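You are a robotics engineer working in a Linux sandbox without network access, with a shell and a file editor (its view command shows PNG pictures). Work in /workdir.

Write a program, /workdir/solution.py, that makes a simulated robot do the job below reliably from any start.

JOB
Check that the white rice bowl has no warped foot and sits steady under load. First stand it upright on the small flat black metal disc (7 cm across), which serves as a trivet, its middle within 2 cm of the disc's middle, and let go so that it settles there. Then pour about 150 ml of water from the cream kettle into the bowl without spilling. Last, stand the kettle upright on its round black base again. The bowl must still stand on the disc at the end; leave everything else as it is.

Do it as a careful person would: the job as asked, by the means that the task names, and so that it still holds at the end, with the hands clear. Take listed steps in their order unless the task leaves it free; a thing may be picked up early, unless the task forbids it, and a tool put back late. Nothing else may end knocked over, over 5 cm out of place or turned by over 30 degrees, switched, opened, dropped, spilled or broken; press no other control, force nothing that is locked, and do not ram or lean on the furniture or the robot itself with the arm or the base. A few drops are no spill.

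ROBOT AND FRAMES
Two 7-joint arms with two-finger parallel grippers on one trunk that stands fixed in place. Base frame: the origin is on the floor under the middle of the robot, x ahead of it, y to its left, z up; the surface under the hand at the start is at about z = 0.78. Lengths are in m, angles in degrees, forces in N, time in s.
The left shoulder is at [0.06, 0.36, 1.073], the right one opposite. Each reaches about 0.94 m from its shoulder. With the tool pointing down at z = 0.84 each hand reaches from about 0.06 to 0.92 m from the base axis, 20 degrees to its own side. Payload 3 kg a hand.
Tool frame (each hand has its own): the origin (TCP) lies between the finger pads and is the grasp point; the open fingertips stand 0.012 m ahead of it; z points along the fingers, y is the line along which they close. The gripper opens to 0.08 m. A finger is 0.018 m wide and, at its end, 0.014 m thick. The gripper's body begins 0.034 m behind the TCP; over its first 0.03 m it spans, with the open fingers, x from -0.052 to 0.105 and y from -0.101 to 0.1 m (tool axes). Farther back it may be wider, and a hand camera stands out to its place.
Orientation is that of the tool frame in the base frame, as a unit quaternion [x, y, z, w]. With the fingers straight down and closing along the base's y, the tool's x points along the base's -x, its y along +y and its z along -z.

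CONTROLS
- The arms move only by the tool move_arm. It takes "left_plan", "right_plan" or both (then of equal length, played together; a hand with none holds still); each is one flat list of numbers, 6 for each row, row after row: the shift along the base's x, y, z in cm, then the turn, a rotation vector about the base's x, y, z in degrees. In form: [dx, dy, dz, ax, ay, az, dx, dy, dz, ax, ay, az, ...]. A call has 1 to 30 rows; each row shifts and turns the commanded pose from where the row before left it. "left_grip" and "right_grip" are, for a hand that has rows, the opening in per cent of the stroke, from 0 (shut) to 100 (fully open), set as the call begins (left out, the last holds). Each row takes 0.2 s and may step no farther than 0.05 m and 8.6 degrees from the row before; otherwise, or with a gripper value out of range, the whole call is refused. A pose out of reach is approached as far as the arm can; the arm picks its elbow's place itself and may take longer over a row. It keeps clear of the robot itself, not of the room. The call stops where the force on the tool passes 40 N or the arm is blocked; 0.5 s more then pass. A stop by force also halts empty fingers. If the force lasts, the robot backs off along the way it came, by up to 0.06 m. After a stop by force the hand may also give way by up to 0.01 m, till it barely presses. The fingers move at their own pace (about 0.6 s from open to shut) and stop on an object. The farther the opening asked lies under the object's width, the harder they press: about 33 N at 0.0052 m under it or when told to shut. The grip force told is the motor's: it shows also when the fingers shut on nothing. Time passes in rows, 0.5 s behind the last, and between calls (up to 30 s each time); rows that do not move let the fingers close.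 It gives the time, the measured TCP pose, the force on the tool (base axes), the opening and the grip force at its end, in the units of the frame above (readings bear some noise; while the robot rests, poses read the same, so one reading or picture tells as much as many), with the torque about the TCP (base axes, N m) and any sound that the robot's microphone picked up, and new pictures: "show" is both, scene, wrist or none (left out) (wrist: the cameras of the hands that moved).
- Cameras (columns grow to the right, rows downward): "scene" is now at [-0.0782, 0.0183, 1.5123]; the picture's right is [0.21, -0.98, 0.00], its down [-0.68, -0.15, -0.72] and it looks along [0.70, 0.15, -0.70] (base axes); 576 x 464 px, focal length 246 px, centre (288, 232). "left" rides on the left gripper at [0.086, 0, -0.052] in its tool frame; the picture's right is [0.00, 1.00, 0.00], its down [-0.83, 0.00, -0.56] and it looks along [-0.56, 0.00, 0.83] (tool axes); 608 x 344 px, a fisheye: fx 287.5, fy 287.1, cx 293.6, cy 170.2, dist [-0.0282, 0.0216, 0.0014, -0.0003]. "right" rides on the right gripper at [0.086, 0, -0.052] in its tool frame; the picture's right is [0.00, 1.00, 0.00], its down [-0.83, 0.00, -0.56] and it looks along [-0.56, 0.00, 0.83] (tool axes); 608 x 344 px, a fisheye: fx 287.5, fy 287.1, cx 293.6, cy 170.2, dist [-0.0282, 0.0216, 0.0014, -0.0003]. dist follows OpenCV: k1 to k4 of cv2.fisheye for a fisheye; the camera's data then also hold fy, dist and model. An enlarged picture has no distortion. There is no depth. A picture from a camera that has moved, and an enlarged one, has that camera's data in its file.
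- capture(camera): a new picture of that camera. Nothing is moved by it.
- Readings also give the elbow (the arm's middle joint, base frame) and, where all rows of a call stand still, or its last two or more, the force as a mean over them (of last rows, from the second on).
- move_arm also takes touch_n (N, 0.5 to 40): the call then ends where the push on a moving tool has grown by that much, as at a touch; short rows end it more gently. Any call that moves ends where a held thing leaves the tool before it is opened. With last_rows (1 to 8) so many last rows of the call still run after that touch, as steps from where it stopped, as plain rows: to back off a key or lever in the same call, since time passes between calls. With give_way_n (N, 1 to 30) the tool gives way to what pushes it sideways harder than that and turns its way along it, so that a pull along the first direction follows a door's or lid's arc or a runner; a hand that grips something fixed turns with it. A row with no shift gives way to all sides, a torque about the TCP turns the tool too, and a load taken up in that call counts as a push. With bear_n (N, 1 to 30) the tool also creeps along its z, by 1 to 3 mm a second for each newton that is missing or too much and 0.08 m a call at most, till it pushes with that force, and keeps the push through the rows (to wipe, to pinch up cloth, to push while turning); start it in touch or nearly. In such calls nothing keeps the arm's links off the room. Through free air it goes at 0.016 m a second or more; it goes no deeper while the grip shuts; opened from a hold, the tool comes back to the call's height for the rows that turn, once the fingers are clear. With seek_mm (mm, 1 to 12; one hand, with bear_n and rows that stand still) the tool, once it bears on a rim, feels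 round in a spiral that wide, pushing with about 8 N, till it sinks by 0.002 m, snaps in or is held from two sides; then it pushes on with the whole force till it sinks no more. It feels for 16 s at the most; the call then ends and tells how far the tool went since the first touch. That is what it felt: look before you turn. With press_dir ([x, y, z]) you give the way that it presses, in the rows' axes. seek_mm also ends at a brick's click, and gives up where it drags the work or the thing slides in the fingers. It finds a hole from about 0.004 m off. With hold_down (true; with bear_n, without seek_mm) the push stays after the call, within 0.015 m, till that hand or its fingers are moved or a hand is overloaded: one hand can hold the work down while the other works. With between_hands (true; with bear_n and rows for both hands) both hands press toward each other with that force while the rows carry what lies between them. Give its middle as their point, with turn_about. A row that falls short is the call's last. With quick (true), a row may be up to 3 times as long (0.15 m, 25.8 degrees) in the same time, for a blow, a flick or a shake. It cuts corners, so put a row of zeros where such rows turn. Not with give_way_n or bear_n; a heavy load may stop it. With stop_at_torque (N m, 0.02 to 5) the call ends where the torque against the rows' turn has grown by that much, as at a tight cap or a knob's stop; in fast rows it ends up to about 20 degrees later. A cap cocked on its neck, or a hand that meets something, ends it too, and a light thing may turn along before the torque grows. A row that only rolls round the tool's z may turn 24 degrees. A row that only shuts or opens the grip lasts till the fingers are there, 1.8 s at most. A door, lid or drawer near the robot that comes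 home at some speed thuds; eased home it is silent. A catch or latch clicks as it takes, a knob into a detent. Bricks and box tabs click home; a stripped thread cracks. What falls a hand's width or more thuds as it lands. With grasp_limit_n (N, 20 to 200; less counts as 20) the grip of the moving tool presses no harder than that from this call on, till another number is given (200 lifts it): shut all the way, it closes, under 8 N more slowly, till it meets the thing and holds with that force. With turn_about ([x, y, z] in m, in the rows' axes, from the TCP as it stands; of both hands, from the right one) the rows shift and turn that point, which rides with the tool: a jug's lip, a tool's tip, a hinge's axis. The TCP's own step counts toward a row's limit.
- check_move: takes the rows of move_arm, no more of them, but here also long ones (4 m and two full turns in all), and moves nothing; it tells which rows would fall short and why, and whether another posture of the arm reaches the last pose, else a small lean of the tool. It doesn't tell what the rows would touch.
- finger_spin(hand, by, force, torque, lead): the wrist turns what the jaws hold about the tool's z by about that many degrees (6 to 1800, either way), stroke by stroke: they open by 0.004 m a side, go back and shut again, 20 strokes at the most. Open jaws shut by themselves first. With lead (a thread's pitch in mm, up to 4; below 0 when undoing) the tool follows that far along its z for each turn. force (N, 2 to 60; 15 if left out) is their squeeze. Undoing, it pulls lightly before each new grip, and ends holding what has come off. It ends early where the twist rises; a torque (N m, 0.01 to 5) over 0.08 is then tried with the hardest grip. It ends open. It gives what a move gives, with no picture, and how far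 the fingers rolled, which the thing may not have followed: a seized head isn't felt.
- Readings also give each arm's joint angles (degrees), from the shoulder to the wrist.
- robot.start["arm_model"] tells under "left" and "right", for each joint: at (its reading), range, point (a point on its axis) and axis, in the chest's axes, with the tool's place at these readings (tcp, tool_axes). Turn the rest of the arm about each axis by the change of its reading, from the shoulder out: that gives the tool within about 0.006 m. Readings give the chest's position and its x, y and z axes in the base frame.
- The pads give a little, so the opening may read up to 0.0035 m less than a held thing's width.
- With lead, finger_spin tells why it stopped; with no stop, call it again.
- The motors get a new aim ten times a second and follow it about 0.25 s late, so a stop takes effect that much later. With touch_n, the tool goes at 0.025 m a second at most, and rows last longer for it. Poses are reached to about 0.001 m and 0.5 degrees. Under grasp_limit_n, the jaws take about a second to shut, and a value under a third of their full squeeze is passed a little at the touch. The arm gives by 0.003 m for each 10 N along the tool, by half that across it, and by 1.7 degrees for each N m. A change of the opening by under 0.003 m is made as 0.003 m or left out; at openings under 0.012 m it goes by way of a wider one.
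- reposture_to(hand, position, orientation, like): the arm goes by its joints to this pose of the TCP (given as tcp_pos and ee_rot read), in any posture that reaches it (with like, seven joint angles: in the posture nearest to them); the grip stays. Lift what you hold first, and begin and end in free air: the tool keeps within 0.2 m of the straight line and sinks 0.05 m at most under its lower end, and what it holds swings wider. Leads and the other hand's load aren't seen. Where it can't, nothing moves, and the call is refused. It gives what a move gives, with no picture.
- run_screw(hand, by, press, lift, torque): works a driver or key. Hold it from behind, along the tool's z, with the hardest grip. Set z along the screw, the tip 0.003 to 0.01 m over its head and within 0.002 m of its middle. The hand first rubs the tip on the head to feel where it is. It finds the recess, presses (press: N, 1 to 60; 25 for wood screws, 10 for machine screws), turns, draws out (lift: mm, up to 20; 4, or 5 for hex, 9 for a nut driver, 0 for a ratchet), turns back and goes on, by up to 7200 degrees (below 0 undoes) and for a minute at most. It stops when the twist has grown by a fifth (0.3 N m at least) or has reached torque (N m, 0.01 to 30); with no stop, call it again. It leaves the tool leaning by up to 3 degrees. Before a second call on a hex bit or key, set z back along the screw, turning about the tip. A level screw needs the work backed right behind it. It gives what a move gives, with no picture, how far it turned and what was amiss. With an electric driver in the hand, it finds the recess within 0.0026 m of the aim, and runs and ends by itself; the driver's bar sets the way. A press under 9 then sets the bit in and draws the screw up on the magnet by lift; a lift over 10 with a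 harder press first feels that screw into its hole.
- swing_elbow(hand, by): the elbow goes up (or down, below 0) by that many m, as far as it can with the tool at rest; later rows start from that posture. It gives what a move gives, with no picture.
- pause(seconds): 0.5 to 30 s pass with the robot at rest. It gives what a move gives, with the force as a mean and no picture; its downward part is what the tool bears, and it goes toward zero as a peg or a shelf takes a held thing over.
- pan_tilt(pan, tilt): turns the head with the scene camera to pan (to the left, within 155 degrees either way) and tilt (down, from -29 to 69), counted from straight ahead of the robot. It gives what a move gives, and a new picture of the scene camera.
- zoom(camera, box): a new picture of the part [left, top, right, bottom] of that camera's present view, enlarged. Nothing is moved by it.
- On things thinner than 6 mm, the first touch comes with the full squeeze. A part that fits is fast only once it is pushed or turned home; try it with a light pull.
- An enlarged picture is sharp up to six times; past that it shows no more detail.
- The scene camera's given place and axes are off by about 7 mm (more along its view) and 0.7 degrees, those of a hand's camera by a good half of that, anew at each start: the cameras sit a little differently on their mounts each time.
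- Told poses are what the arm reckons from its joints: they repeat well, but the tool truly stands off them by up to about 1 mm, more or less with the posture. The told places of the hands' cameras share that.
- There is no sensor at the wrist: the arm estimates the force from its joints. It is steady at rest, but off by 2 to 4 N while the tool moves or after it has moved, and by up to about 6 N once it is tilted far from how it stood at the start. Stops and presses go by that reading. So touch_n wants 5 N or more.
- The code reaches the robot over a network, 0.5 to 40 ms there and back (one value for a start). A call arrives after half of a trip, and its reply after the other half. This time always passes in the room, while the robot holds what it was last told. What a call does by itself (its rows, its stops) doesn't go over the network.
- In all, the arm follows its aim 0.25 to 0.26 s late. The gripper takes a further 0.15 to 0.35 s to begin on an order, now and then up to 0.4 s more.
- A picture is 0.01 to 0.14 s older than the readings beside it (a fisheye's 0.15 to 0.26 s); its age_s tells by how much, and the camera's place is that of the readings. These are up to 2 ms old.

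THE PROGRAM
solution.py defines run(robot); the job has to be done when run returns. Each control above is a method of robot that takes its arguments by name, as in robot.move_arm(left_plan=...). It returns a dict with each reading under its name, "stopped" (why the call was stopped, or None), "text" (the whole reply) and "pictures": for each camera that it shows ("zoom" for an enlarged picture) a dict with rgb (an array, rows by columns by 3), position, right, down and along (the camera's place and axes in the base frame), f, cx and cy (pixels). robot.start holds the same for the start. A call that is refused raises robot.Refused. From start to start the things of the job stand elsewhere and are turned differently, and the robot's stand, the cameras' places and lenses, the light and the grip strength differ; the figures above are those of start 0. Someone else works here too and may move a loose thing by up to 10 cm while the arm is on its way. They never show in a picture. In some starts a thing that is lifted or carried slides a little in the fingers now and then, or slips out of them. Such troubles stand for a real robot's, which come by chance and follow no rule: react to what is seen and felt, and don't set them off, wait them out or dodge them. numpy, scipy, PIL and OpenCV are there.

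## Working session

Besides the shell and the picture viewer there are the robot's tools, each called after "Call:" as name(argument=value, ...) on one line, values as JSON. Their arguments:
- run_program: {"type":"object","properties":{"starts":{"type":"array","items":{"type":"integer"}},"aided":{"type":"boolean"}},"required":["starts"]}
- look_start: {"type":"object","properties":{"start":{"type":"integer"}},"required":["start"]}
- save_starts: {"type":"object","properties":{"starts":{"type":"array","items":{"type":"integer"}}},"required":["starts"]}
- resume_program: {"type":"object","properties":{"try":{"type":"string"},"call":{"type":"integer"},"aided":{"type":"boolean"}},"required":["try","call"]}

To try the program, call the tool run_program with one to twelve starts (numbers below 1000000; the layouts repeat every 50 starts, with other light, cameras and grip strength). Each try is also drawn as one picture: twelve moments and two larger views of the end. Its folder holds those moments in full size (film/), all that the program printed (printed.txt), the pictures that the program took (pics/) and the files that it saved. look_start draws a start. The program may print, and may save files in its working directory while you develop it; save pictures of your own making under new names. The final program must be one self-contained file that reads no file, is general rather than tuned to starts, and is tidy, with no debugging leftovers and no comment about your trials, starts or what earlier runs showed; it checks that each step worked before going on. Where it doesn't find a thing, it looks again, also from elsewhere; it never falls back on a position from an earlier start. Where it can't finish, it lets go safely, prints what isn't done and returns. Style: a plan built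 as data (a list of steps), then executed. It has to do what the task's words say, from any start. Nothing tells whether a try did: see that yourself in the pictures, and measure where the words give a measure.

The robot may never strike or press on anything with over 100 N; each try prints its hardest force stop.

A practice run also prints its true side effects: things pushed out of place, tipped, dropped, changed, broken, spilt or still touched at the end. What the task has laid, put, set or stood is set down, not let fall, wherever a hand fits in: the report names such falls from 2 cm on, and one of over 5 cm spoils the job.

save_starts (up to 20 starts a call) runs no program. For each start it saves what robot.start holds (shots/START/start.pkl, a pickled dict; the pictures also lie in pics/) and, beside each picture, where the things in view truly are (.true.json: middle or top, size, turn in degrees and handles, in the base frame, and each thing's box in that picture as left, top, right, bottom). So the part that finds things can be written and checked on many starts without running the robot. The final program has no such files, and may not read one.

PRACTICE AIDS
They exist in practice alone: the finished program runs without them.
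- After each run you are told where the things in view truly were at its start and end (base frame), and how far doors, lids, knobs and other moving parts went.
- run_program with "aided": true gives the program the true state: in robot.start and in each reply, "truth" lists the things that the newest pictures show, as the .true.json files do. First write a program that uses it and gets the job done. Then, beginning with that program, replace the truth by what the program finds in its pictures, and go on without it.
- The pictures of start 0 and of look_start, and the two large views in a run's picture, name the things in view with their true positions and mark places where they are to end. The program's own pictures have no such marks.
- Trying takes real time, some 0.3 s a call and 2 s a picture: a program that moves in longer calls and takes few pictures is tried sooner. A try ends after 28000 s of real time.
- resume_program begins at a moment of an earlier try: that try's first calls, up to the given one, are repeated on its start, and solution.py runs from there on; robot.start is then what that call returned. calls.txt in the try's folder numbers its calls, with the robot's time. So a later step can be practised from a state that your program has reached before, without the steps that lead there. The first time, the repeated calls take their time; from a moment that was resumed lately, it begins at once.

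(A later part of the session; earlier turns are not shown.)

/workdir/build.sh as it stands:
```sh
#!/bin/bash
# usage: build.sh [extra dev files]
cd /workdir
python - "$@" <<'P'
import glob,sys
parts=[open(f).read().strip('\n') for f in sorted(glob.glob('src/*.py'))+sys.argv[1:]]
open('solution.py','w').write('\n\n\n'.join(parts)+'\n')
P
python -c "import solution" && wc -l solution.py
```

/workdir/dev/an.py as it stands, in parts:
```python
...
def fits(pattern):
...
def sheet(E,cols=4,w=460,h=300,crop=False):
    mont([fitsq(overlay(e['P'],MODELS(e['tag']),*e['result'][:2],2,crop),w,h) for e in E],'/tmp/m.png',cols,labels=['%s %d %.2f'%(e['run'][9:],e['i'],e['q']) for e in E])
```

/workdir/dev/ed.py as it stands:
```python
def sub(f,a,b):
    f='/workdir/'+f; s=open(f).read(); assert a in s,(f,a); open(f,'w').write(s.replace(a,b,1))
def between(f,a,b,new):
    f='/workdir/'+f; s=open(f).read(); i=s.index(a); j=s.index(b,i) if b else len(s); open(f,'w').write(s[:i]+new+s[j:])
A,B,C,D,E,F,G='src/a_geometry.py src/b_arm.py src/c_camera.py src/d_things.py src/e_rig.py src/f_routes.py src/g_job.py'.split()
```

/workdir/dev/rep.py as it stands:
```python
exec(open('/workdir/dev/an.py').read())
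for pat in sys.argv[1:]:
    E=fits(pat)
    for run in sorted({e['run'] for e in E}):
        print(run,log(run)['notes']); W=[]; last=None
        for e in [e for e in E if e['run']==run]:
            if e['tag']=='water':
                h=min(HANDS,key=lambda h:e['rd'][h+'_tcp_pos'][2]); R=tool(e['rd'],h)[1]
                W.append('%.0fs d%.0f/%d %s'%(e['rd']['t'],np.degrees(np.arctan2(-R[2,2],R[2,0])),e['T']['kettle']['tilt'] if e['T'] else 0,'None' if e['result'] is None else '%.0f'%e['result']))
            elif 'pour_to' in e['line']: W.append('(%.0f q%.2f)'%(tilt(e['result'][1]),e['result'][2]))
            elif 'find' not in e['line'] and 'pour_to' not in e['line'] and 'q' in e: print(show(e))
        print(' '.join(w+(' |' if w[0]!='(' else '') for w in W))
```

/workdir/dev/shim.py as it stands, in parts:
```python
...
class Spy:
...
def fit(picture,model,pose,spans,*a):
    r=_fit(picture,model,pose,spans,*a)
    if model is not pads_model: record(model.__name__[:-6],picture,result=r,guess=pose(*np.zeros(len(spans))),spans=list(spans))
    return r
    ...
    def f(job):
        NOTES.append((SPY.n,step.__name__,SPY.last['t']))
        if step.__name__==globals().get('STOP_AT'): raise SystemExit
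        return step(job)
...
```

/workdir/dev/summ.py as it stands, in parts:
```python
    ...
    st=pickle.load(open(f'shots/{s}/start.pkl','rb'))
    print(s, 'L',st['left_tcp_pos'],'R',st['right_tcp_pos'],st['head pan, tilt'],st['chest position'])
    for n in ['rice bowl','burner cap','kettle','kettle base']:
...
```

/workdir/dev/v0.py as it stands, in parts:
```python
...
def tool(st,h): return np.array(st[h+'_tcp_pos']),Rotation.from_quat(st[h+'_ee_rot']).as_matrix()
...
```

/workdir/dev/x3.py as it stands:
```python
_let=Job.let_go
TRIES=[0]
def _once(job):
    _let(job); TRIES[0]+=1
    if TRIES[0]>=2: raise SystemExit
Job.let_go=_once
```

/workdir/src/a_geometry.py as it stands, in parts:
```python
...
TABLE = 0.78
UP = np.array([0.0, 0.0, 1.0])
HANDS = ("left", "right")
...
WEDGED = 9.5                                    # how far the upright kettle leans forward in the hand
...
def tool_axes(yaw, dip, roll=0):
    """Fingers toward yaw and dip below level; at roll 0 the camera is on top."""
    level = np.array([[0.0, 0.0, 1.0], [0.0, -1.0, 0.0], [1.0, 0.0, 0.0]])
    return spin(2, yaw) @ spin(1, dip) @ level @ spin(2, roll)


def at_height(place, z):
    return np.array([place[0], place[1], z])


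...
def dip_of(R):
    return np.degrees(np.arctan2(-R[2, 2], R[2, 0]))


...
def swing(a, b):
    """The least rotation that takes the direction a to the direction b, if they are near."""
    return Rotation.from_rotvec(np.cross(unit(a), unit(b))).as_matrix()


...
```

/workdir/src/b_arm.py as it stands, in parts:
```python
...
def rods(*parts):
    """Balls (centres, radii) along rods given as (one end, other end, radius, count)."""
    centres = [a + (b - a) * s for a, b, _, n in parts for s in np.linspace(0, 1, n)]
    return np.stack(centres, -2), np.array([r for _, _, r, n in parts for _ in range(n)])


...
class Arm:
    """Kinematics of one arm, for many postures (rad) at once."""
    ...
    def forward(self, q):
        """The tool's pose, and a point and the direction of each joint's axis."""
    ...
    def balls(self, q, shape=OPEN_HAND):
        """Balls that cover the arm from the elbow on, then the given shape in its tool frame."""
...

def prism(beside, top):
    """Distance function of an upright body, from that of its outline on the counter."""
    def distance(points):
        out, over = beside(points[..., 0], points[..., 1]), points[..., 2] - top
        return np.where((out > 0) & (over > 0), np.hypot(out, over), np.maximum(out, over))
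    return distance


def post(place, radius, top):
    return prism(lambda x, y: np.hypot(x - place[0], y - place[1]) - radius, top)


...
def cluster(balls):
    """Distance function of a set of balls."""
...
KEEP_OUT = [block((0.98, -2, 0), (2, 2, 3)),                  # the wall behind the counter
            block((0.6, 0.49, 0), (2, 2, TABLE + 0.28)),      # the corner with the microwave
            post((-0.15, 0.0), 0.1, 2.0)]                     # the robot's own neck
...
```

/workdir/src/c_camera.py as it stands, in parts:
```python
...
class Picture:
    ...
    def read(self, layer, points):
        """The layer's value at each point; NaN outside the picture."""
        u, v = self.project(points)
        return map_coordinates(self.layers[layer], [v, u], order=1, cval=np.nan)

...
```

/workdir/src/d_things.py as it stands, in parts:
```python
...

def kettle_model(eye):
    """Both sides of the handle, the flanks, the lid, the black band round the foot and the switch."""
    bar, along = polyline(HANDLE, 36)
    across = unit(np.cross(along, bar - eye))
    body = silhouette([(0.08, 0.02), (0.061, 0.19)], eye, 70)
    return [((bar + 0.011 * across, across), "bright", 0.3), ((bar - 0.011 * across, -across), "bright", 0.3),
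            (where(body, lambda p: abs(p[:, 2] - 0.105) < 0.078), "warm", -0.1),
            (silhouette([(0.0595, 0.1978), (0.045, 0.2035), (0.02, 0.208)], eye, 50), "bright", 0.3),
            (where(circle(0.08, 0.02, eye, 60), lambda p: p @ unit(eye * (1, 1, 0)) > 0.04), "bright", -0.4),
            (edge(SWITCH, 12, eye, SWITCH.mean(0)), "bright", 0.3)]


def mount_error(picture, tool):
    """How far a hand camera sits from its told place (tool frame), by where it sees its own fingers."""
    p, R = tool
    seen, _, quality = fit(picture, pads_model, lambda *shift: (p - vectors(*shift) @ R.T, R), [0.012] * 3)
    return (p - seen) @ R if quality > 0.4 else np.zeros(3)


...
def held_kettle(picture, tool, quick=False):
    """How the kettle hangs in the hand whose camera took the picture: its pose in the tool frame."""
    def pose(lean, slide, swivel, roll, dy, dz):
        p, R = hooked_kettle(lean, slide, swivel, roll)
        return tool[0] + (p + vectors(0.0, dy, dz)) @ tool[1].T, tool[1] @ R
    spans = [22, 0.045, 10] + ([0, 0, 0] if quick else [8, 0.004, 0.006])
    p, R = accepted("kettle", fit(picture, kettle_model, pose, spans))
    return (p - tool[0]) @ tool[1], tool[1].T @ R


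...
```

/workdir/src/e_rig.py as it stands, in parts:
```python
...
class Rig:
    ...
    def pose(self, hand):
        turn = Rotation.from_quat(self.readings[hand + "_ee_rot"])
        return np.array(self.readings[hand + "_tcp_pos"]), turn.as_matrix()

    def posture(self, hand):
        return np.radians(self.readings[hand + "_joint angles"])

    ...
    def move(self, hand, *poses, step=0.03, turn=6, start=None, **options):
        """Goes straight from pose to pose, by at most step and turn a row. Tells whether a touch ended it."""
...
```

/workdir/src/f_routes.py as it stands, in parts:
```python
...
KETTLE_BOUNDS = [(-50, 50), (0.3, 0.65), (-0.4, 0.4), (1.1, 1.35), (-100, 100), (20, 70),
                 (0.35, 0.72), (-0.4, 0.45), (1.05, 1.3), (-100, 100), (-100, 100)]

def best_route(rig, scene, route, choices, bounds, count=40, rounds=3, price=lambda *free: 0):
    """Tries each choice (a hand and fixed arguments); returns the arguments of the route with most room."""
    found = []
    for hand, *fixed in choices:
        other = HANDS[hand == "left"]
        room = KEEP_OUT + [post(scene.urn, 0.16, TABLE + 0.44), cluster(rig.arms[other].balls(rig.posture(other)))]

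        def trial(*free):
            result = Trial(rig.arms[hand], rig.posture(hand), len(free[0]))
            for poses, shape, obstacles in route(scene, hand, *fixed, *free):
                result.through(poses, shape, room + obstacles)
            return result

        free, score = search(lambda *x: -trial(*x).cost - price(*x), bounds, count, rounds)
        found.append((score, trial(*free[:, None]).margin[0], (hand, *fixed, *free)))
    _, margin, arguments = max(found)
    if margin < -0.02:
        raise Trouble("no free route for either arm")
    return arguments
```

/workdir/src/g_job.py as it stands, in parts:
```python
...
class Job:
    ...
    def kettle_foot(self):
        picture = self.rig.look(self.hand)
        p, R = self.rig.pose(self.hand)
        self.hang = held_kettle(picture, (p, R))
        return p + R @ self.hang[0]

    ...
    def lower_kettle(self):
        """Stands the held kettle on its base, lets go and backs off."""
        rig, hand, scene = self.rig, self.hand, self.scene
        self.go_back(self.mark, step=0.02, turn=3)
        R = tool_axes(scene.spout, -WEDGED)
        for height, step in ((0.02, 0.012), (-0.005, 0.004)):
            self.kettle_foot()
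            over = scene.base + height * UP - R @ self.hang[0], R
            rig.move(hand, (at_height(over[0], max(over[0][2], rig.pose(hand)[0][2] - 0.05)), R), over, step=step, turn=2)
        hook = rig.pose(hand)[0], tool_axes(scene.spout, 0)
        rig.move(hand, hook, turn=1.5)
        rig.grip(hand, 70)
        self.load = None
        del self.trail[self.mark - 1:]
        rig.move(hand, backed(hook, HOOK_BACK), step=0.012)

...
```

Call:
run_program(starts=[133], aided=true)

```text
start 133: the program ran to its end; ended at 303 s after 144 calls; force stops 0; side effects: none; picture: runs/024_start133/film.png
truly, at the start (base frame, m): rice bowl middle [0.678, 0.018, 0.812], turned -163.0 degrees; burner cap middle [0.503, -0.146, 0.788], turned -138.0 degrees; kettle middle [0.84, -0.311, 0.894], turned -90.0 degrees; urn tap lever middle [0.585, -0.56, 0.953], turned to 0.0 degrees (shut 0.0, open 60.0); sponge middle [0.58, -0.3, 0.795]; kettle lid middle [0.841, -0.283, 0.995], turned to -0.0 degrees (shut 0.0, open 82.0); urn heat dial middle [0.632, -0.5, 0.831], turned to 180.0 degrees (shut 180.0, open 0.0); kettle switch middle [0.743, -0.335, 0.818], turned to -0.0 degrees (shut 0.0, open 14.0); mug middle [0.763, 0.204, 0.828], turned -80.0 degrees; urn middle [0.715, -0.56, 0.975], turned -90.0 degrees; tea towel middle [0.421, -0.603, 0.781], its own corners [[0.341, -0.45, 0.782], [0.339, -0.746, 0.781], [0.492, -0.753, 0.781], [0.494, -0.457, 0.782]], 100% lying open; kettle base middle [0.84, -0.28, 0.791], turned -90.0 degrees; mug middle [0.896, 0.079, 0.828], turned -103.0 degrees
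truly, at the end (base frame, m): rice bowl middle [0.512, -0.146, 0.828], turned 168.0 degrees; burner cap middle [0.503, -0.146, 0.788], turned -138.0 degrees; kettle middle [0.816, -0.252, 0.894], turned 135.0 degrees; urn tap lever middle [0.585, -0.56, 0.953], turned to 0.0 degrees (shut 0.0, open 60.0); urn lid middle [0.741, -0.56, 1.187], turned -90.0 degrees; microwave power dial middle [0.64, 0.547, 0.974], turned to 180.0 degrees (shut 0.0, open 180.0)
truly, parts that move: urn tap lever turns from 0 (shut) to 60 (open) degrees: 0 at the start, 0 to 0 on the way, 0 at the end; kettle lid turns from 0 (shut) to 82 (open) degrees: -0 at the start, -0 to 0.4 on the way, -0 at the end; urn heat dial turns from 180 (shut) to 0 (open) degrees: 180 at the start, 180 to 180 on the way, 180 at the end; kettle switch turns from 0 (shut) to 14 (open) degrees: -0 at the start, -0 to -0 on the way, 0 at the end; microwave power dial turns from 0 (shut) to 180 (open) degrees: 180 at the start, 180 to 180 on the way, 180 at the end; tea table right drawer slides from 0 (shut) to 320 (open) mm: 0 at the start, 0 to 0 on the way, 0 at the end; microwave timer dial turns from 0 (shut) to 300 (open) degrees: -0 at the start, -0 to -0 on the way, -0 at the end
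Could not pour 150 ml into the bowl: the kettle is not where it should be.
Could not carry the kettle to the bowl: the right hand fell short of its aim.
end t 302.7 calls 144
```

```bash
cd /workdir; export OMP_NUM_THREADS=1; python dev/rep.py 024
```

```text
024_start133 [(0, 'clear_view', 0.0), (2, 'survey', 7.2), (6, 'pick_bowl', 8.3), (6, 'bowl_route', 'right', [90.0, -15.06, -48.11, 0.04]), (13, 'place_bowl', 27.9), (25, 'survey', 48.0), (28, 'turn_kettle', 49.3), (29, 'kettle_route', 'right', [-41.71, 0.46, -0.33, 1.32, -41.67, 39.15, 0.46, 0.18, 1.3, -40.09, -38.26]), (29, 'twist_route', 'right', [-138.35, -21.26, 70.53]), (50, 'lift_kettle', 111.5), (62, 'carry_kettle', 145.2), (65, 'pour', 156.4), (116, 'clear_view', 223.7), (116, 'survey', 223.7), (119, 'turn_kettle', 224.7), (120, 'kettle_route', 'right', [-41.95, 0.47, 0.04, 1.16, -87.88, 23.73, 0.37, 0.3, 1.05, -28.84, -49.58]), (120, 'lift_kettle', 224.7), (132, 'carry_kettle', 266.2)]
024 133  8 pick_bowl                bowl   H n2 q0.42 err    1    2   -1   tilt  0.0/0
024 133  9 pick_bowl                bowl   H n5 q0.42 err   -0    2    2   tilt  0.6/0
024 133 10 place_bowl               disc   H n2 q0.55 err    1    0   -0   tilt  0.0/0
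024 133 11 place_bowl/over_disc     bowl   H n4 q0.29 err   -5    1    3   tilt  2.0/2
024 133 12 place_bowl/over_disc     bowl   H n4 q0.35 err   -5    0    4   tilt  0.4/1
024 133 13 place_bowl               bowl   H n5 q0.58 err   -1    1    3   tilt  2.0/3
024 133 14 place_bowl               bowl   z n5 q0.60 err   -2    3    6   tilt  2.9/3
024 133 15 survey/bowl_stands       bowl   z n5 q0.62 err   -3    2    6   tilt  3.0/3
024 133 22 turn_kettle              bowl   z n5 q0.62 err   -2    2    5   tilt  3.0/3
024 133 23 tle/twist/look_at_kettle kettle H n2 q0.67 err    1   -1    0   tilt  0.0/0 yaw 0.0
024 133 24 tle/twist/look_at_kettle kettle H n2 q0.66 err   -0    1    0   tilt  0.0/0 yaw 0.0
024 133 25 turn_kettle              kettle z n4 q0.57 err    4    1   -2   tilt  0.0/0 yaw 0.5
024 133 26 lift_kettle              base   z n3 q0.43 err  -11    6    0   tilt  0.0/0
024 133 27 ft_kettle/look_at_kettle kettle H n3 q0.60 err    2    2    0   tilt  0.0/0 yaw -0.3
024 133 28 ft_kettle/look_at_kettle kettle H n3 q0.68 err    2    1    0   tilt  0.0/0 yaw 0.4
024 133 29 lift_kettle              base   H n2 q0.40 err   -1    3    0   tilt  0.0/0
024 133 30 lift_kettle/kettle_foot  kettle H n6 q0.56 err    1    1    2   tilt  1.9/2 yaw 0.3
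024 133 31 carry_kettle/kettle_foot kettle H n6 q0.50 err   -6    7   -3   tilt 23.7/28 yaw -0.3
024 133 32 carry_kettle/tip         kettle H n3 q0.46 err    1   -2    2   tilt 44.4/44 yaw 0.6
024 133 33 pour/tip                 kettle H n3 q0.47 err    1   -1    1   tilt 55.4/55 yaw 1.2
024 133 34 pour/follow_bowl         bowl   z n2 q0.37 err   -2    2    5   tilt  3.0/3
024 133 71 lower_kettle/kettle_foot kettle H n6 q0.51 err    1    0    3   tilt 10.9/10 yaw 0.4
024 133 72 lower_kettle/kettle_foot kettle H n6 q0.60 err    1    2    4   tilt  0.5/1 yaw 0.4
024 133 73 survey/bowl_stands       bowl   z n5 q0.62 err   -2    2    5   tilt  2.8/3
024 133 80 turn_kettle              bowl   z n5 q0.62 err   -2    2    5   tilt  2.9/3
024 133 81 lift_kettle              base   z n3 q0.43 err  -10    6    0   tilt  0.0/0
024 133 82 ft_kettle/look_at_kettle kettle H n3 q0.60 err    0    1    0   tilt  0.0/0 yaw 0.5
024 133 83 ft_kettle/look_at_kettle kettle H n3 q0.67 err    1    1    0   tilt  0.0/0 yaw -0.3
024 133 84 lift_kettle              base   H n2 q0.41 err   -1    3    0   tilt  0.0/0
024 133 85 lift_kettle/kettle_foot  kettle H n6 q0.57 err    0    2    0   tilt  6.8/5 yaw 0.3
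024 133 86 lower_kettle/kettle_foot kettle H n6 q0.57 err   -1    2   -0   tilt  2.9/5 yaw 0.7
024 133 87 lower_kettle/kettle_foot kettle H n6 q0.57 err    1    2    4   tilt  4.3/5 yaw 0.4
(58 q0.46) 160s d49/57 0 | (61 q0.46) 161s d52/60 0 | (62 q0.46) 163s d55/63 0 | (65 q0.47) 164s d57/66 0 | (65 q0.49) 166s d60/67 0 | (67 q0.54) 167s d63/66 0 | (67 q0.50) 168s d66/66 0 | (66 q0.48) 170s d69/66 0 | (69 q0.51) 171s d72/69 0 | (72 q0.48) 173s d75/71 0 | (75 q0.50) 174s d78/74 0 | (77 q0.49) 175s d81/76 0 | (76 q0.43) 177s d84/77 25 | 178s d84/76 38 | (78 q0.43) 179s d85/75 44 | (79 q0.43) 180s d86/74 44 | (77 q0.32) 181s d88/77 50 | (80 q0.32) 182s d91/75 55 | (80 q0.26)
```

```bash
cd /workdir; export OMP_NUM_THREADS=1; cat > /tmp/t1.py <<'E'
exec(open('/workdir/dev/an.py').read())
E=[e for e in fits('024') if e['tag']=='kettle' and e['hand'] and 30<e['i']<72]
for e in E:
    T=tool(e['rd'],'right'); k=e['T']['kettle']; c=(np.array(k['centre'])-np.array(k['handles'][0]))@T[1]; A=T[1].T@e['result'][1]
    print(e['i'],'%.0f/%.0f'%(np.degrees(np.arctan2(A[2,2],A[0,2])),np.degrees(np.arctan2(-c[0],c[2]))-18.4+9.5),((np.array(k['handles'][0])-T[0])@T[1]*1000).round(),end=' | ')
sheet([e for e in E if e['i'] in (31,33,53,63,66,70)],2,900,510)
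E
python /tmp/t1.py
```

```text
31 4/10 [ 10.   0. -18.] | 32 10/9 [  9.   0. -19.] | 33 10/9 [ 10.   0. -19.] | 35 9/9 [ 10.   0. -19.] | 37 10/9 [  9.   0. -19.] | 39 8/8 [  9.   0. -19.] | 41 8/9 [ 10.   0. -18.] | 43 5/5 [  9.   0. -19.] | 45 4/3 [  8.  -0. -19.] | 47 0/1 [  8.  -0. -19.] | 49 -3/-3 [  7.  -0. -19.] | 51 -3/-3 [  7.   0. -19.] | 53 -3/-3 [  7.   0. -18.] | 55 -3/-3 [  7.   0. -19.] | 57 -4/-4 [  7.   0. -19.] | 59 -8/-8 [  5.  -0. -20.] | 62 -8/-8 [  6.   0. -20.] | 64 -7/-11 [  5.  -0. -21.] | 66 -12/-12 [  4.   0. -20.] | 68 -11/-13 [  4.   0. -21.] | 70 -13/-15 [  4.   0. -22.] | 71 9/9 [  9.  -0. -19.] | 
```

View /tmp/m.png

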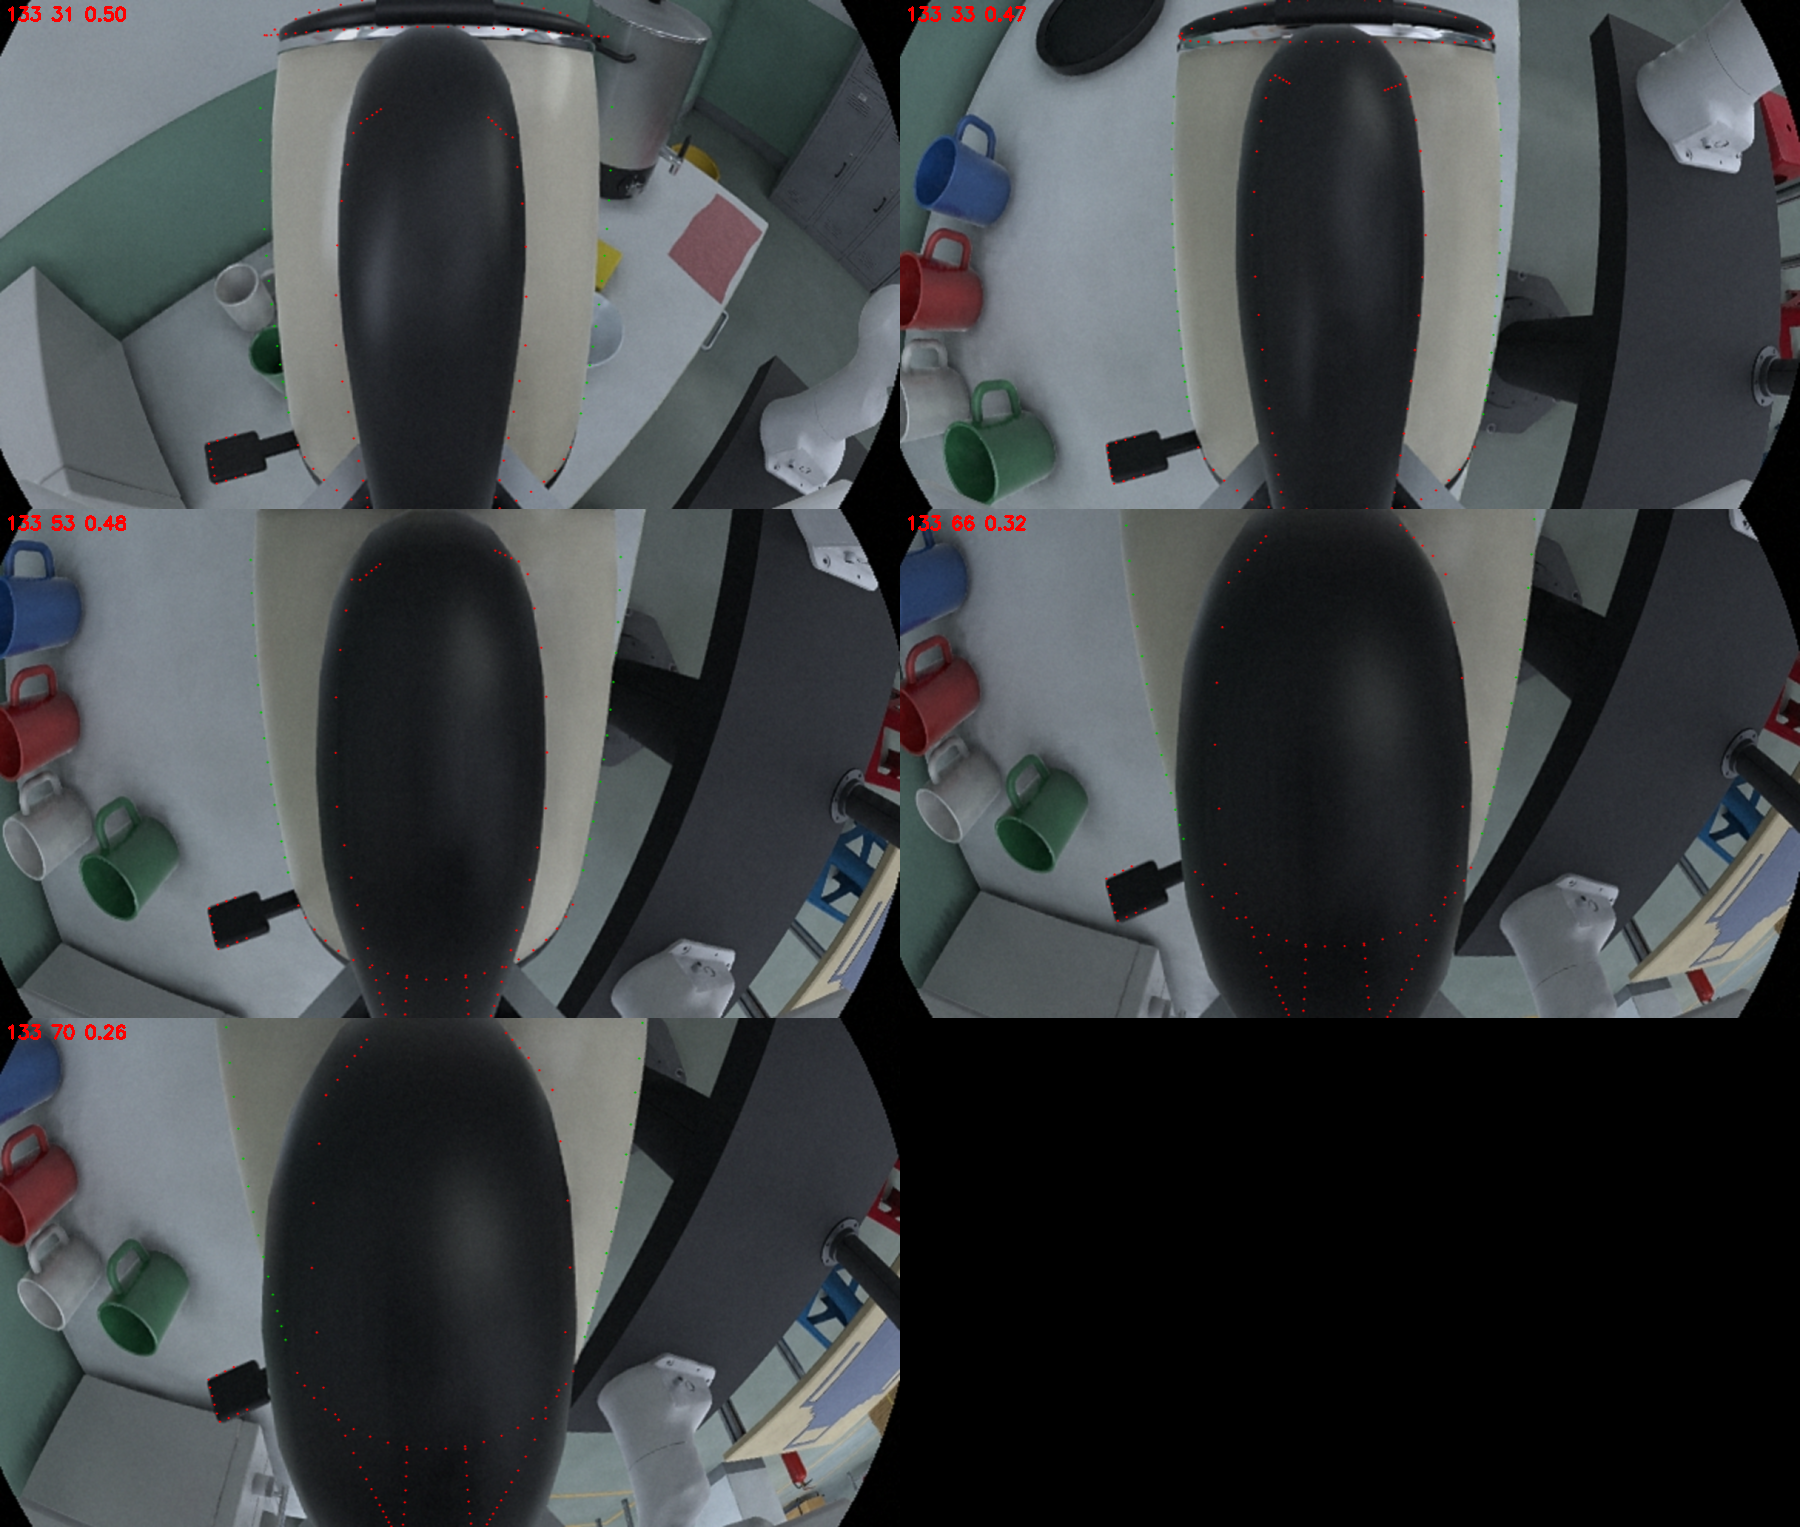

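```bash
cd /workdir; export OMP_NUM_THREADS=1; cat > /tmp/t1.py <<'E'
exec(open('/workdir/dev/an.py').read())
src=open('/workdir/src/d_things.py').read(); km=src[src.index('def kettle_model'):src.index('def mount_error')]
E=[e for e in fits('023')+fits('024') if e['tag']=='kettle' and e['hand'] and ('tip' in e['line'] or 'foot' in e['line'] or 'lower' in e['line'] or 'hold' in e['line'])]
E=[e for e in E if e['run'][:3]=='023' and e['i']<80 or e['run'][:3]=='024' and e['i'] in(30,31,33,43,47,53,59,62,64,66,68,70,71,72)]
for w in (0.011,0.012,0.0125,0.013):
    exec(km.replace('0.011',str(w))); out=[]
    for e in E:
        h='left' if e['run'][:3]=='023' else 'right'; T=tool(e['rd'],h); k=e['T']['kettle']; c=(np.array(k['centre'])-np.array(k['handles'][0]))@T[1]
        _f=fit; Q=[]
        accepted=lambda n,m,v=1:(Q.append(m[2]),m[:2])[1]
        p,A=held_kettle(e['P'],T,True)
        out.append('%.0f(%.0f)'%(np.degrees(np.arctan2(A[2,2],A[0,2]))-(np.degrees(np.arctan2(-c[0],c[2]))-8.9),Q[0]*100))
    print(w,*out)
G=log('024_start133'); arm=Arm(G['start'],'right'); print(np.degrees([arm.low,arm.high]).round())
for e in fits('024'):
    if e['i'] in(22,27,28,30,31,32,70,71,72,80,82,83,85,86,87): print(e['i'],e['rd']['right_joint angles'],np.round(e['rd']['right_tcp_pos'],2),'%.1f'%dip_of(tool(e['rd'],'right')[1]))
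E
python /tmp/t1.py; tail -22 runs/024_start133/calls.txt | tr '\n' '|'
```

```text
0.011 0(62) -2(53) 1(60) 0(56) 0(53) -1(39) 0(47) 0(49) -0(50) -0(48) -0(43) 0(43) 5(43) -0(32) 3(32) 2(26) -1(45) 0(51)
0.012 -0(63) -2(54) -2(56) -2(58) 0(55) 0(41) 1(51) -0(51) -1(56) -0(53) 0(48) 0(49) 4(50) -0(31) 2(31) 2(24) -0(43) 0(48)
0.0125 -1(61) -2(55) 1(60) -2(58) -0(55) -0(41) 1(48) -0(50) -1(56) -0(52) -0(50) 0(51) 4(51) 0(32) 3(30) 2(25) -0(45) 0(50)
0.013 -1(60) -2(53) -3(54) 2(58) -0(56) -6(42) 0(45) 0(46) -1(51) -0(53) -0(50) 0(49) 4(51) 0(32) 2(30) 2(25) -0(48) -0(52)
[[-164.  -99. -164.   24. -164.   -5. -209.]
 [ 164.   99.  164.  174.  164.  179.  119.]]
22 [10.5, -49.3, -23.4, 125.3, -17.9, 100.8, -8.6] [ 0.32 -0.52  1.28] 90.2
27 [67.5, 33.5, -40.5, 106.3, -84.1, 66.2, -45.5] [ 0.71 -0.15  1.05] -0.2
28 [61.7, 51.4, -33.9, 99.7, -79.9, 65.4, -35.2] [ 0.72 -0.15  0.9 ] -0.0
30 [59.1, 54.6, -40.5, 96.5, -85.8, 63.0, -33.1] [ 0.77 -0.21  0.94] -7.4
31 [85.4, 35.8, -25.5, 55.6, -55.7, 104.1, -86.4] [0.46 0.18 1.3 ] 19.4
32 [76.9, 35.6, -24.5, 81.6, -26.0, 103.8, -47.1] [0.47 0.06 1.04] 34.8
70 [63.7, -1.2, -25.1, 119.9, 2.9, 59.8, -64.5] [ 0.48 -0.01  1.07] 93.3
71 [62.4, 40.3, -39.8, 103.0, -83.1, 61.0, -42.2] [ 0.74 -0.18  1.  ] 1.5
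72 [58.4, 57.4, -38.8, 94.9, -86.0, 65.9, -31.6] [ 0.76 -0.2   0.92] -9.4
80 [32.2, -58.5, -31.2, 124.3, -27.9, 107.5, 5.6] [ 0.32 -0.52  1.28] 90.5
82 [49.9, 28.7, -19.4, 105.8, -92.4, 74.1, -45.7] [ 0.72 -0.15  1.05] 0.1
83 [48.0, 45.5, -17.3, 101.3, -92.0, 74.1, -32.9] [ 0.71 -0.16  0.9 ] -0.1
85 [45.8, 49.1, -22.9, 95.9, -98.2, 75.0, -32.8] [ 0.77 -0.21  0.94] -9.4
86 [46.7, 35.4, -19.9, 102.9, -93.7, 71.3, -41.6] [ 0.74 -0.18  1.  ] 0.1
87 [45.5, 52.4, -20.7, 94.4, -97.1, 77.3, -31.2] [ 0.76 -0.19  0.91] -9.5
123 246.1 s move_arm|124 247.1 s move_arm|125 248.8 s move_arm|126 249.7 s move_arm|127 253.4 s move_arm|128 257.6 s move_arm|129 259.9 s move_arm|130 263.2 s move_arm|131 264.1 s move_arm|132 266.2 s move_arm|133 272.5 s move_arm|134 273.2 s move_arm|135 279.5 s move_arm|136 280.4 s move_arm|137 283.4 s move_arm|138 284.3 s move_arm|139 286.9 s move_arm|140 289.1 s move_arm|141 292.4 s move_arm|142 294.3 s move_arm|143 300.8 s move_arm|144 302.7 s move_arm|
```

```bash
cd /workdir; export OMP_NUM_THREADS=1; python - <<'E'
exec(open('dev/ed.py').read())
sub(D,'(bar + 0.011 * across, across), "bright", 0.3), ((bar - 0.011','(bar + 0.012 * across, across), "bright", 0.3), ((bar - 0.012')
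sub(D,'fit(picture, kettle_model, pose, spans))','fit(picture, kettle_model, pose, spans), 0.5)')
between(G,'        R = tool_axes(scene.spout, -WEDGED)\n        for height','        hook = rig.pose','''        for height, step in ((0.02, 0.012), (-0.005, 0.004)):
            self.kettle_foot()
            R = swing(rig.pose(hand)[1] @ self.hang[1][:, 2], UP) @ rig.pose(hand)[1]
            p = scene.base + height * UP - R @ self.hang[0]
            rig.move(hand, (at_height(p, max(p[2], rig.pose(hand)[0][2] - 0.05)), R), (p, R), step=step, turn=2)
''')
sub(F,'''        other = HANDS[hand == "left"]
        room = KEEP_OUT + [post(scene.urn, 0.16, TABLE + 0.44), cluster(rig.arms[other].balls(rig.posture(other)))]
''','''        other = HANDS[hand == "left"]
        room = KEEP_OUT + [post(scene.urn, 0.16, TABLE + 0.44), *rig.arms[other].obstacles(rig.posture(other))]
''')
sub(B,'''

def prism(''','''
    def obstacles(self, q):
        """Distance functions of the whole arm at rest, for the other one to keep clear of."""
        shoulder, elbow = self.forward(q)[2][[1, 3]]
        return [cluster(self.balls(q)), cluster(rods((shoulder - 0.2 * UP, shoulder, 0.13, 2), (shoulder, elbow, 0.1, 4)))]


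def prism(''')
sub(F,'(0.35, 0.72), (-0.4, 0.45)','(0.42, 0.72), (-0.4, 0.45)')
E
python dev/plan3.py 4 18 21 25 5 10 30 > /tmp/p0.txt & python dev/plan3.py 33 37 6 11 3 15 12 > /tmp/p1.txt; wait; cat /tmp/p0.txt /tmp/p1.txt; ./build.sh dev/shim.py dev/x3.py
```

```text
4 [ 0.38 -0.14] [ 0.79 -0.34]  l-19 r21 r [-42.0, -43.0, -68.0] [1.0, 0.9, 0.9, 0.8] 13s
18 [ 0.4  -0.12] [ 0.84 -0.26]  l16 r21 r [-33.0, -52.0, -52.0] [1.0, 0.8, 0.8, 0.8] 12s
21 [ 0.42 -0.15] [ 0.79 -0.27]  l-20 r0 r [-38.0, -41.0, -65.0] [1.0, 0.9, 0.9, 0.8] 11s
25 [ 0.46 -0.1 ] [ 0.79 -0.3 ]  l-39 r-101 r [-11.0, -14.0, -70.0]TROUBLE no free route for either arm 12s
5 [0.43 0.04] [ 0.84 -0.25]  l21 r-24 l [-8.0, 21.0, 58.0] [0.9, 0.7, 0.6, 0.6] 11s
10 [ 0.42 -0.04] [ 0.88 -0.19]  l-1 r21 r [-29.0, -16.0, -64.0] [0.8, 0.7, 0.7, 0.7] 11s
30 [0.41 0.06] [ 0.84 -0.09]  l21 r7 l [-45.0, -87.0, -30.0] [1.0, 1.0, 1.0, 1.0] 11s
33 [ 0.5  -0.15] [ 0.84 -0.28]  l13 r-8 l [-50.0, -95.0, -37.0] [1.0, 1.0, 1.0, 1.0] 13s
37 [ 0.32 -0.12] [ 0.79 -0.25]  l-50 r21 r [-48.0, -90.0, -35.0] [1.0, 1.0, 1.0, 0.9] 13s
6 [0.37 0.04] [ 0.79 -0.2 ]  l21 r-37 l [12.0, 44.0, 41.0] [0.8, 0.7, 0.7, 0.7] 12s
11 [0.34 0.04] [ 0.79 -0.16]  l21 r1 l [13.0, 65.0, 22.0] [0.8, 0.7, 0.7, 0.7] 13s
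3 [0.48 0.11] [ 0.79 -0.07]  l21 r21 l [35.0, 83.0, 6.0] [1.0, 0.8, 0.8, 0.7] 11s
15 [0.42 0.01] [ 0.75 -0.19]  l19 r21 r [31.0, 93.0, 7.0] [1.0, 1.0, 1.0, 0.9] 11s
12 [0.37 0.21] [ 0.79 -0.12]  l21 r21 r [40.0, 100.0, 36.0] [1.0, 1.0, 1.0, 1.0] 11s
1223 solution.py
```

Call:
run_program(starts=[126], aided=true)

```text
start 126: the program ran to its end; ended at 113 s after 43 calls; force stops 0; side effects: none; picture: runs/025_start126/film.png
truly, at the start (base frame, m): rice bowl middle [0.617, 0.167, 0.812], turned 89.0 degrees; burner cap middle [0.379, 0.462, 0.788], turned -54.0 degrees; kettle middle [0.79, -0.117, 0.894], turned -90.0 degrees; kettle lid middle [0.791, -0.089, 0.995], turned to -0.0 degrees (shut 0.0, open 82.0); kettle switch middle [0.693, -0.141, 0.818], turned to -0.0 degrees (shut 0.0, open 14.0); microwave power dial middle [0.59, 0.547, 0.974], turned to 180.0 degrees (shut 0.0, open 180.0); kettle base middle [0.79, -0.086, 0.791], turned -90.0 degrees; microwave timer dial middle [0.59, 0.547, 0.877], turned to -0.0 degrees (shut 0.0, open 300.0); sponge middle [0.53, -0.3, 0.795]; mug middle [0.713, 0.398, 0.828], turned -80.0 degrees; mug middle [0.851, 0.147, 0.828], turned -86.0 degrees
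truly, at the end (base frame, m): rice bowl middle [0.372, 0.46, 0.828], turned 127.0 degrees; burner cap middle [0.379, 0.462, 0.788], turned -54.0 degrees; kettle middle [0.79, -0.117, 0.894], turned -90.0 degrees; urn lid middle [0.691, -0.56, 1.187], turned -90.0 degrees; urn tap lever middle [0.535, -0.56, 0.953], turned to 0.0 degrees (shut 0.0, open 60.0); microwave power dial middle [0.59, 0.547, 0.974], turned to 180.0 degrees (shut 0.0, open 180.0)
truly, parts that move: kettle lid turns from 0 (shut) to 82 (open) degrees: -0 at the start, -0 to -0 on the way, -0 at the end; kettle switch turns from 0 (shut) to 14 (open) degrees: -0 at the start, -0 to -0 on the way, -0 at the end; microwave power dial turns from 0 (shut) to 180 (open) degrees: 180 at the start, 180 to 180 on the way, 180 at the end; microwave timer dial turns from 0 (shut) to 300 (open) degrees: -0 at the start, -0 to -0 on the way, -0 at the end; urn tap lever turns from 0 (shut) to 60 (open) degrees: 0 at the start, 0 to 0 on the way, 0 at the end; lunch box lid turns from 0 (shut) to 105 (open) degrees: -0 at the start, -0 to -0 on the way, -0 at the end; tea table left drawer slides from 0 (shut) to 320 (open) mm: -0 at the start, -0 to -0 on the way, -0 at the end; microwave door turns from 0 (shut) to 100 (open) degrees: 0 at the start, 0 to 0 on the way, 0 at the end
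Could not turn the kettle's handle toward a hand: the kettle is not where it should be.
Could not turn the kettle's handle toward a hand: the kettle is not where it should be.
end t 113.5 calls 43
```

```bash
cd /workdir; export OMP_NUM_THREADS=1; python dev/rep.py 025
```

```text
025_start126 [(0, 'clear_view', 0.0), (2, 'survey', 7.2), (7, 'pick_bowl', 8.4), (7, 'bowl_route', 'right', [-90.0, 59.83, 94.29, -0.09]), (14, 'place_bowl', 28.2), (27, 'survey', 54.5), (30, 'turn_kettle', 56.0), (31, 'kettle_route', 'left', [2.23, 0.63, 0.33, 1.18, 64.24, 20.8, 0.5, 0.29, 1.13, 96.17, 24.65]), (31, 'twist_route', 'right', [-93.45, 24.55, 75.36]), (35, 'clear_view', 83.9), (35, 'survey', 83.9), (38, 'turn_kettle', 85.0), (39, 'kettle_route', 'left', [2.57, 0.37, 0.39, 1.17, 91.74, 30.59, 0.56, 0.22, 1.2, 69.4, 51.17]), (39, 'twist_route', 'right', [-93.08, 25.68, 75.56])]
025 126  9 pick_bowl                bowl   H n2 q0.47 err   -0    2   -1   tilt  0.0/0
025 126 10 pick_bowl                bowl   H n5 q0.50 err   -1    1    2   tilt  0.5/0
025 126 11 place_bowl               disc   H n2 q0.47 err   -1    1   -0   tilt  0.0/0
025 126 12 place_bowl/over_disc     bowl   H n4 q0.28 err    3    3   -1   tilt  3.3/1
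025 126 13 place_bowl/over_disc     bowl   H n4 q0.23 err    4    1   -2   tilt  2.2/3
025 126 14 place_bowl               bowl   H n5 q0.58 err   -3   -1    4   tilt  3.8/5
025 126 15 place_bowl               bowl   z n5 q0.62 err    7    0  -13   tilt  5.0/5
025 126 16 survey/bowl_stands       bowl   z n5 q0.62 err    7   12  -14   tilt  5.4/5
025 126 23 turn_kettle              bowl   z n5 q0.61 err    6   10  -12   tilt  4.9/5
025 126 24 tle/twist/look_at_kettle kettle H n2 q0.26 err   -0   -1    0   tilt  0.0/0 yaw 1.2
025 126 25 survey/bowl_stands       bowl   z n5 q0.62 err    8   12  -14   tilt  5.4/5
025 126 32 turn_kettle              bowl   z n5 q0.61 err    6   10  -12   tilt  4.9/5
025 126 33 tle/twist/look_at_kettle kettle H n2 q0.27 err    0   -1    0   tilt  0.0/0 yaw 1.2
```

```bash
cd /workdir; ls; ls src dev; wc -l src/*.py; cat build.sh
```

```text
build.sh
dev
pics
runs
shots
solution.py
src
start0
dev:
__pycache__
an.py
bf.py
cam.py
e1.py
e2.py
e3.py
e4.py
e5.py
e6.py
e7.py
e8.py
e9.py
ed.py
kin.py
layouts.py
lib.py
logs.py
mont.py
plan1.py
plan2.py
plan3.py
proto.py
rep.py
shape.py
shim.py
summ.py
sv.py
v0.py
v1.py
v2.py
w0.py
w1.py
x1.py
x2.py
x3.py

src:
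a_geometry.py
b_arm.py
c_camera.py
d_things.py
e_rig.py
f_routes.py
g_job.py
  142 src/a_geometry.py
  176 src/b_arm.py
  103 src/c_camera.py
  176 src/d_things.py
   87 src/e_rig.py
   98 src/f_routes.py
  363 src/g_job.py
 1145 total
#!/bin/bash
# usage: build.sh [extra dev files]
cd /workdir
python - "$@" <<'P'
import glob,sys
parts=[open(f).read().strip('\n') for f in sorted(glob.glob('src/*.py'))+sys.argv[1:]]
open('solution.py','w').write('\n\n\n'.join(parts)+'\n')
P
python -c "import solution" && wc -l solution.py
```

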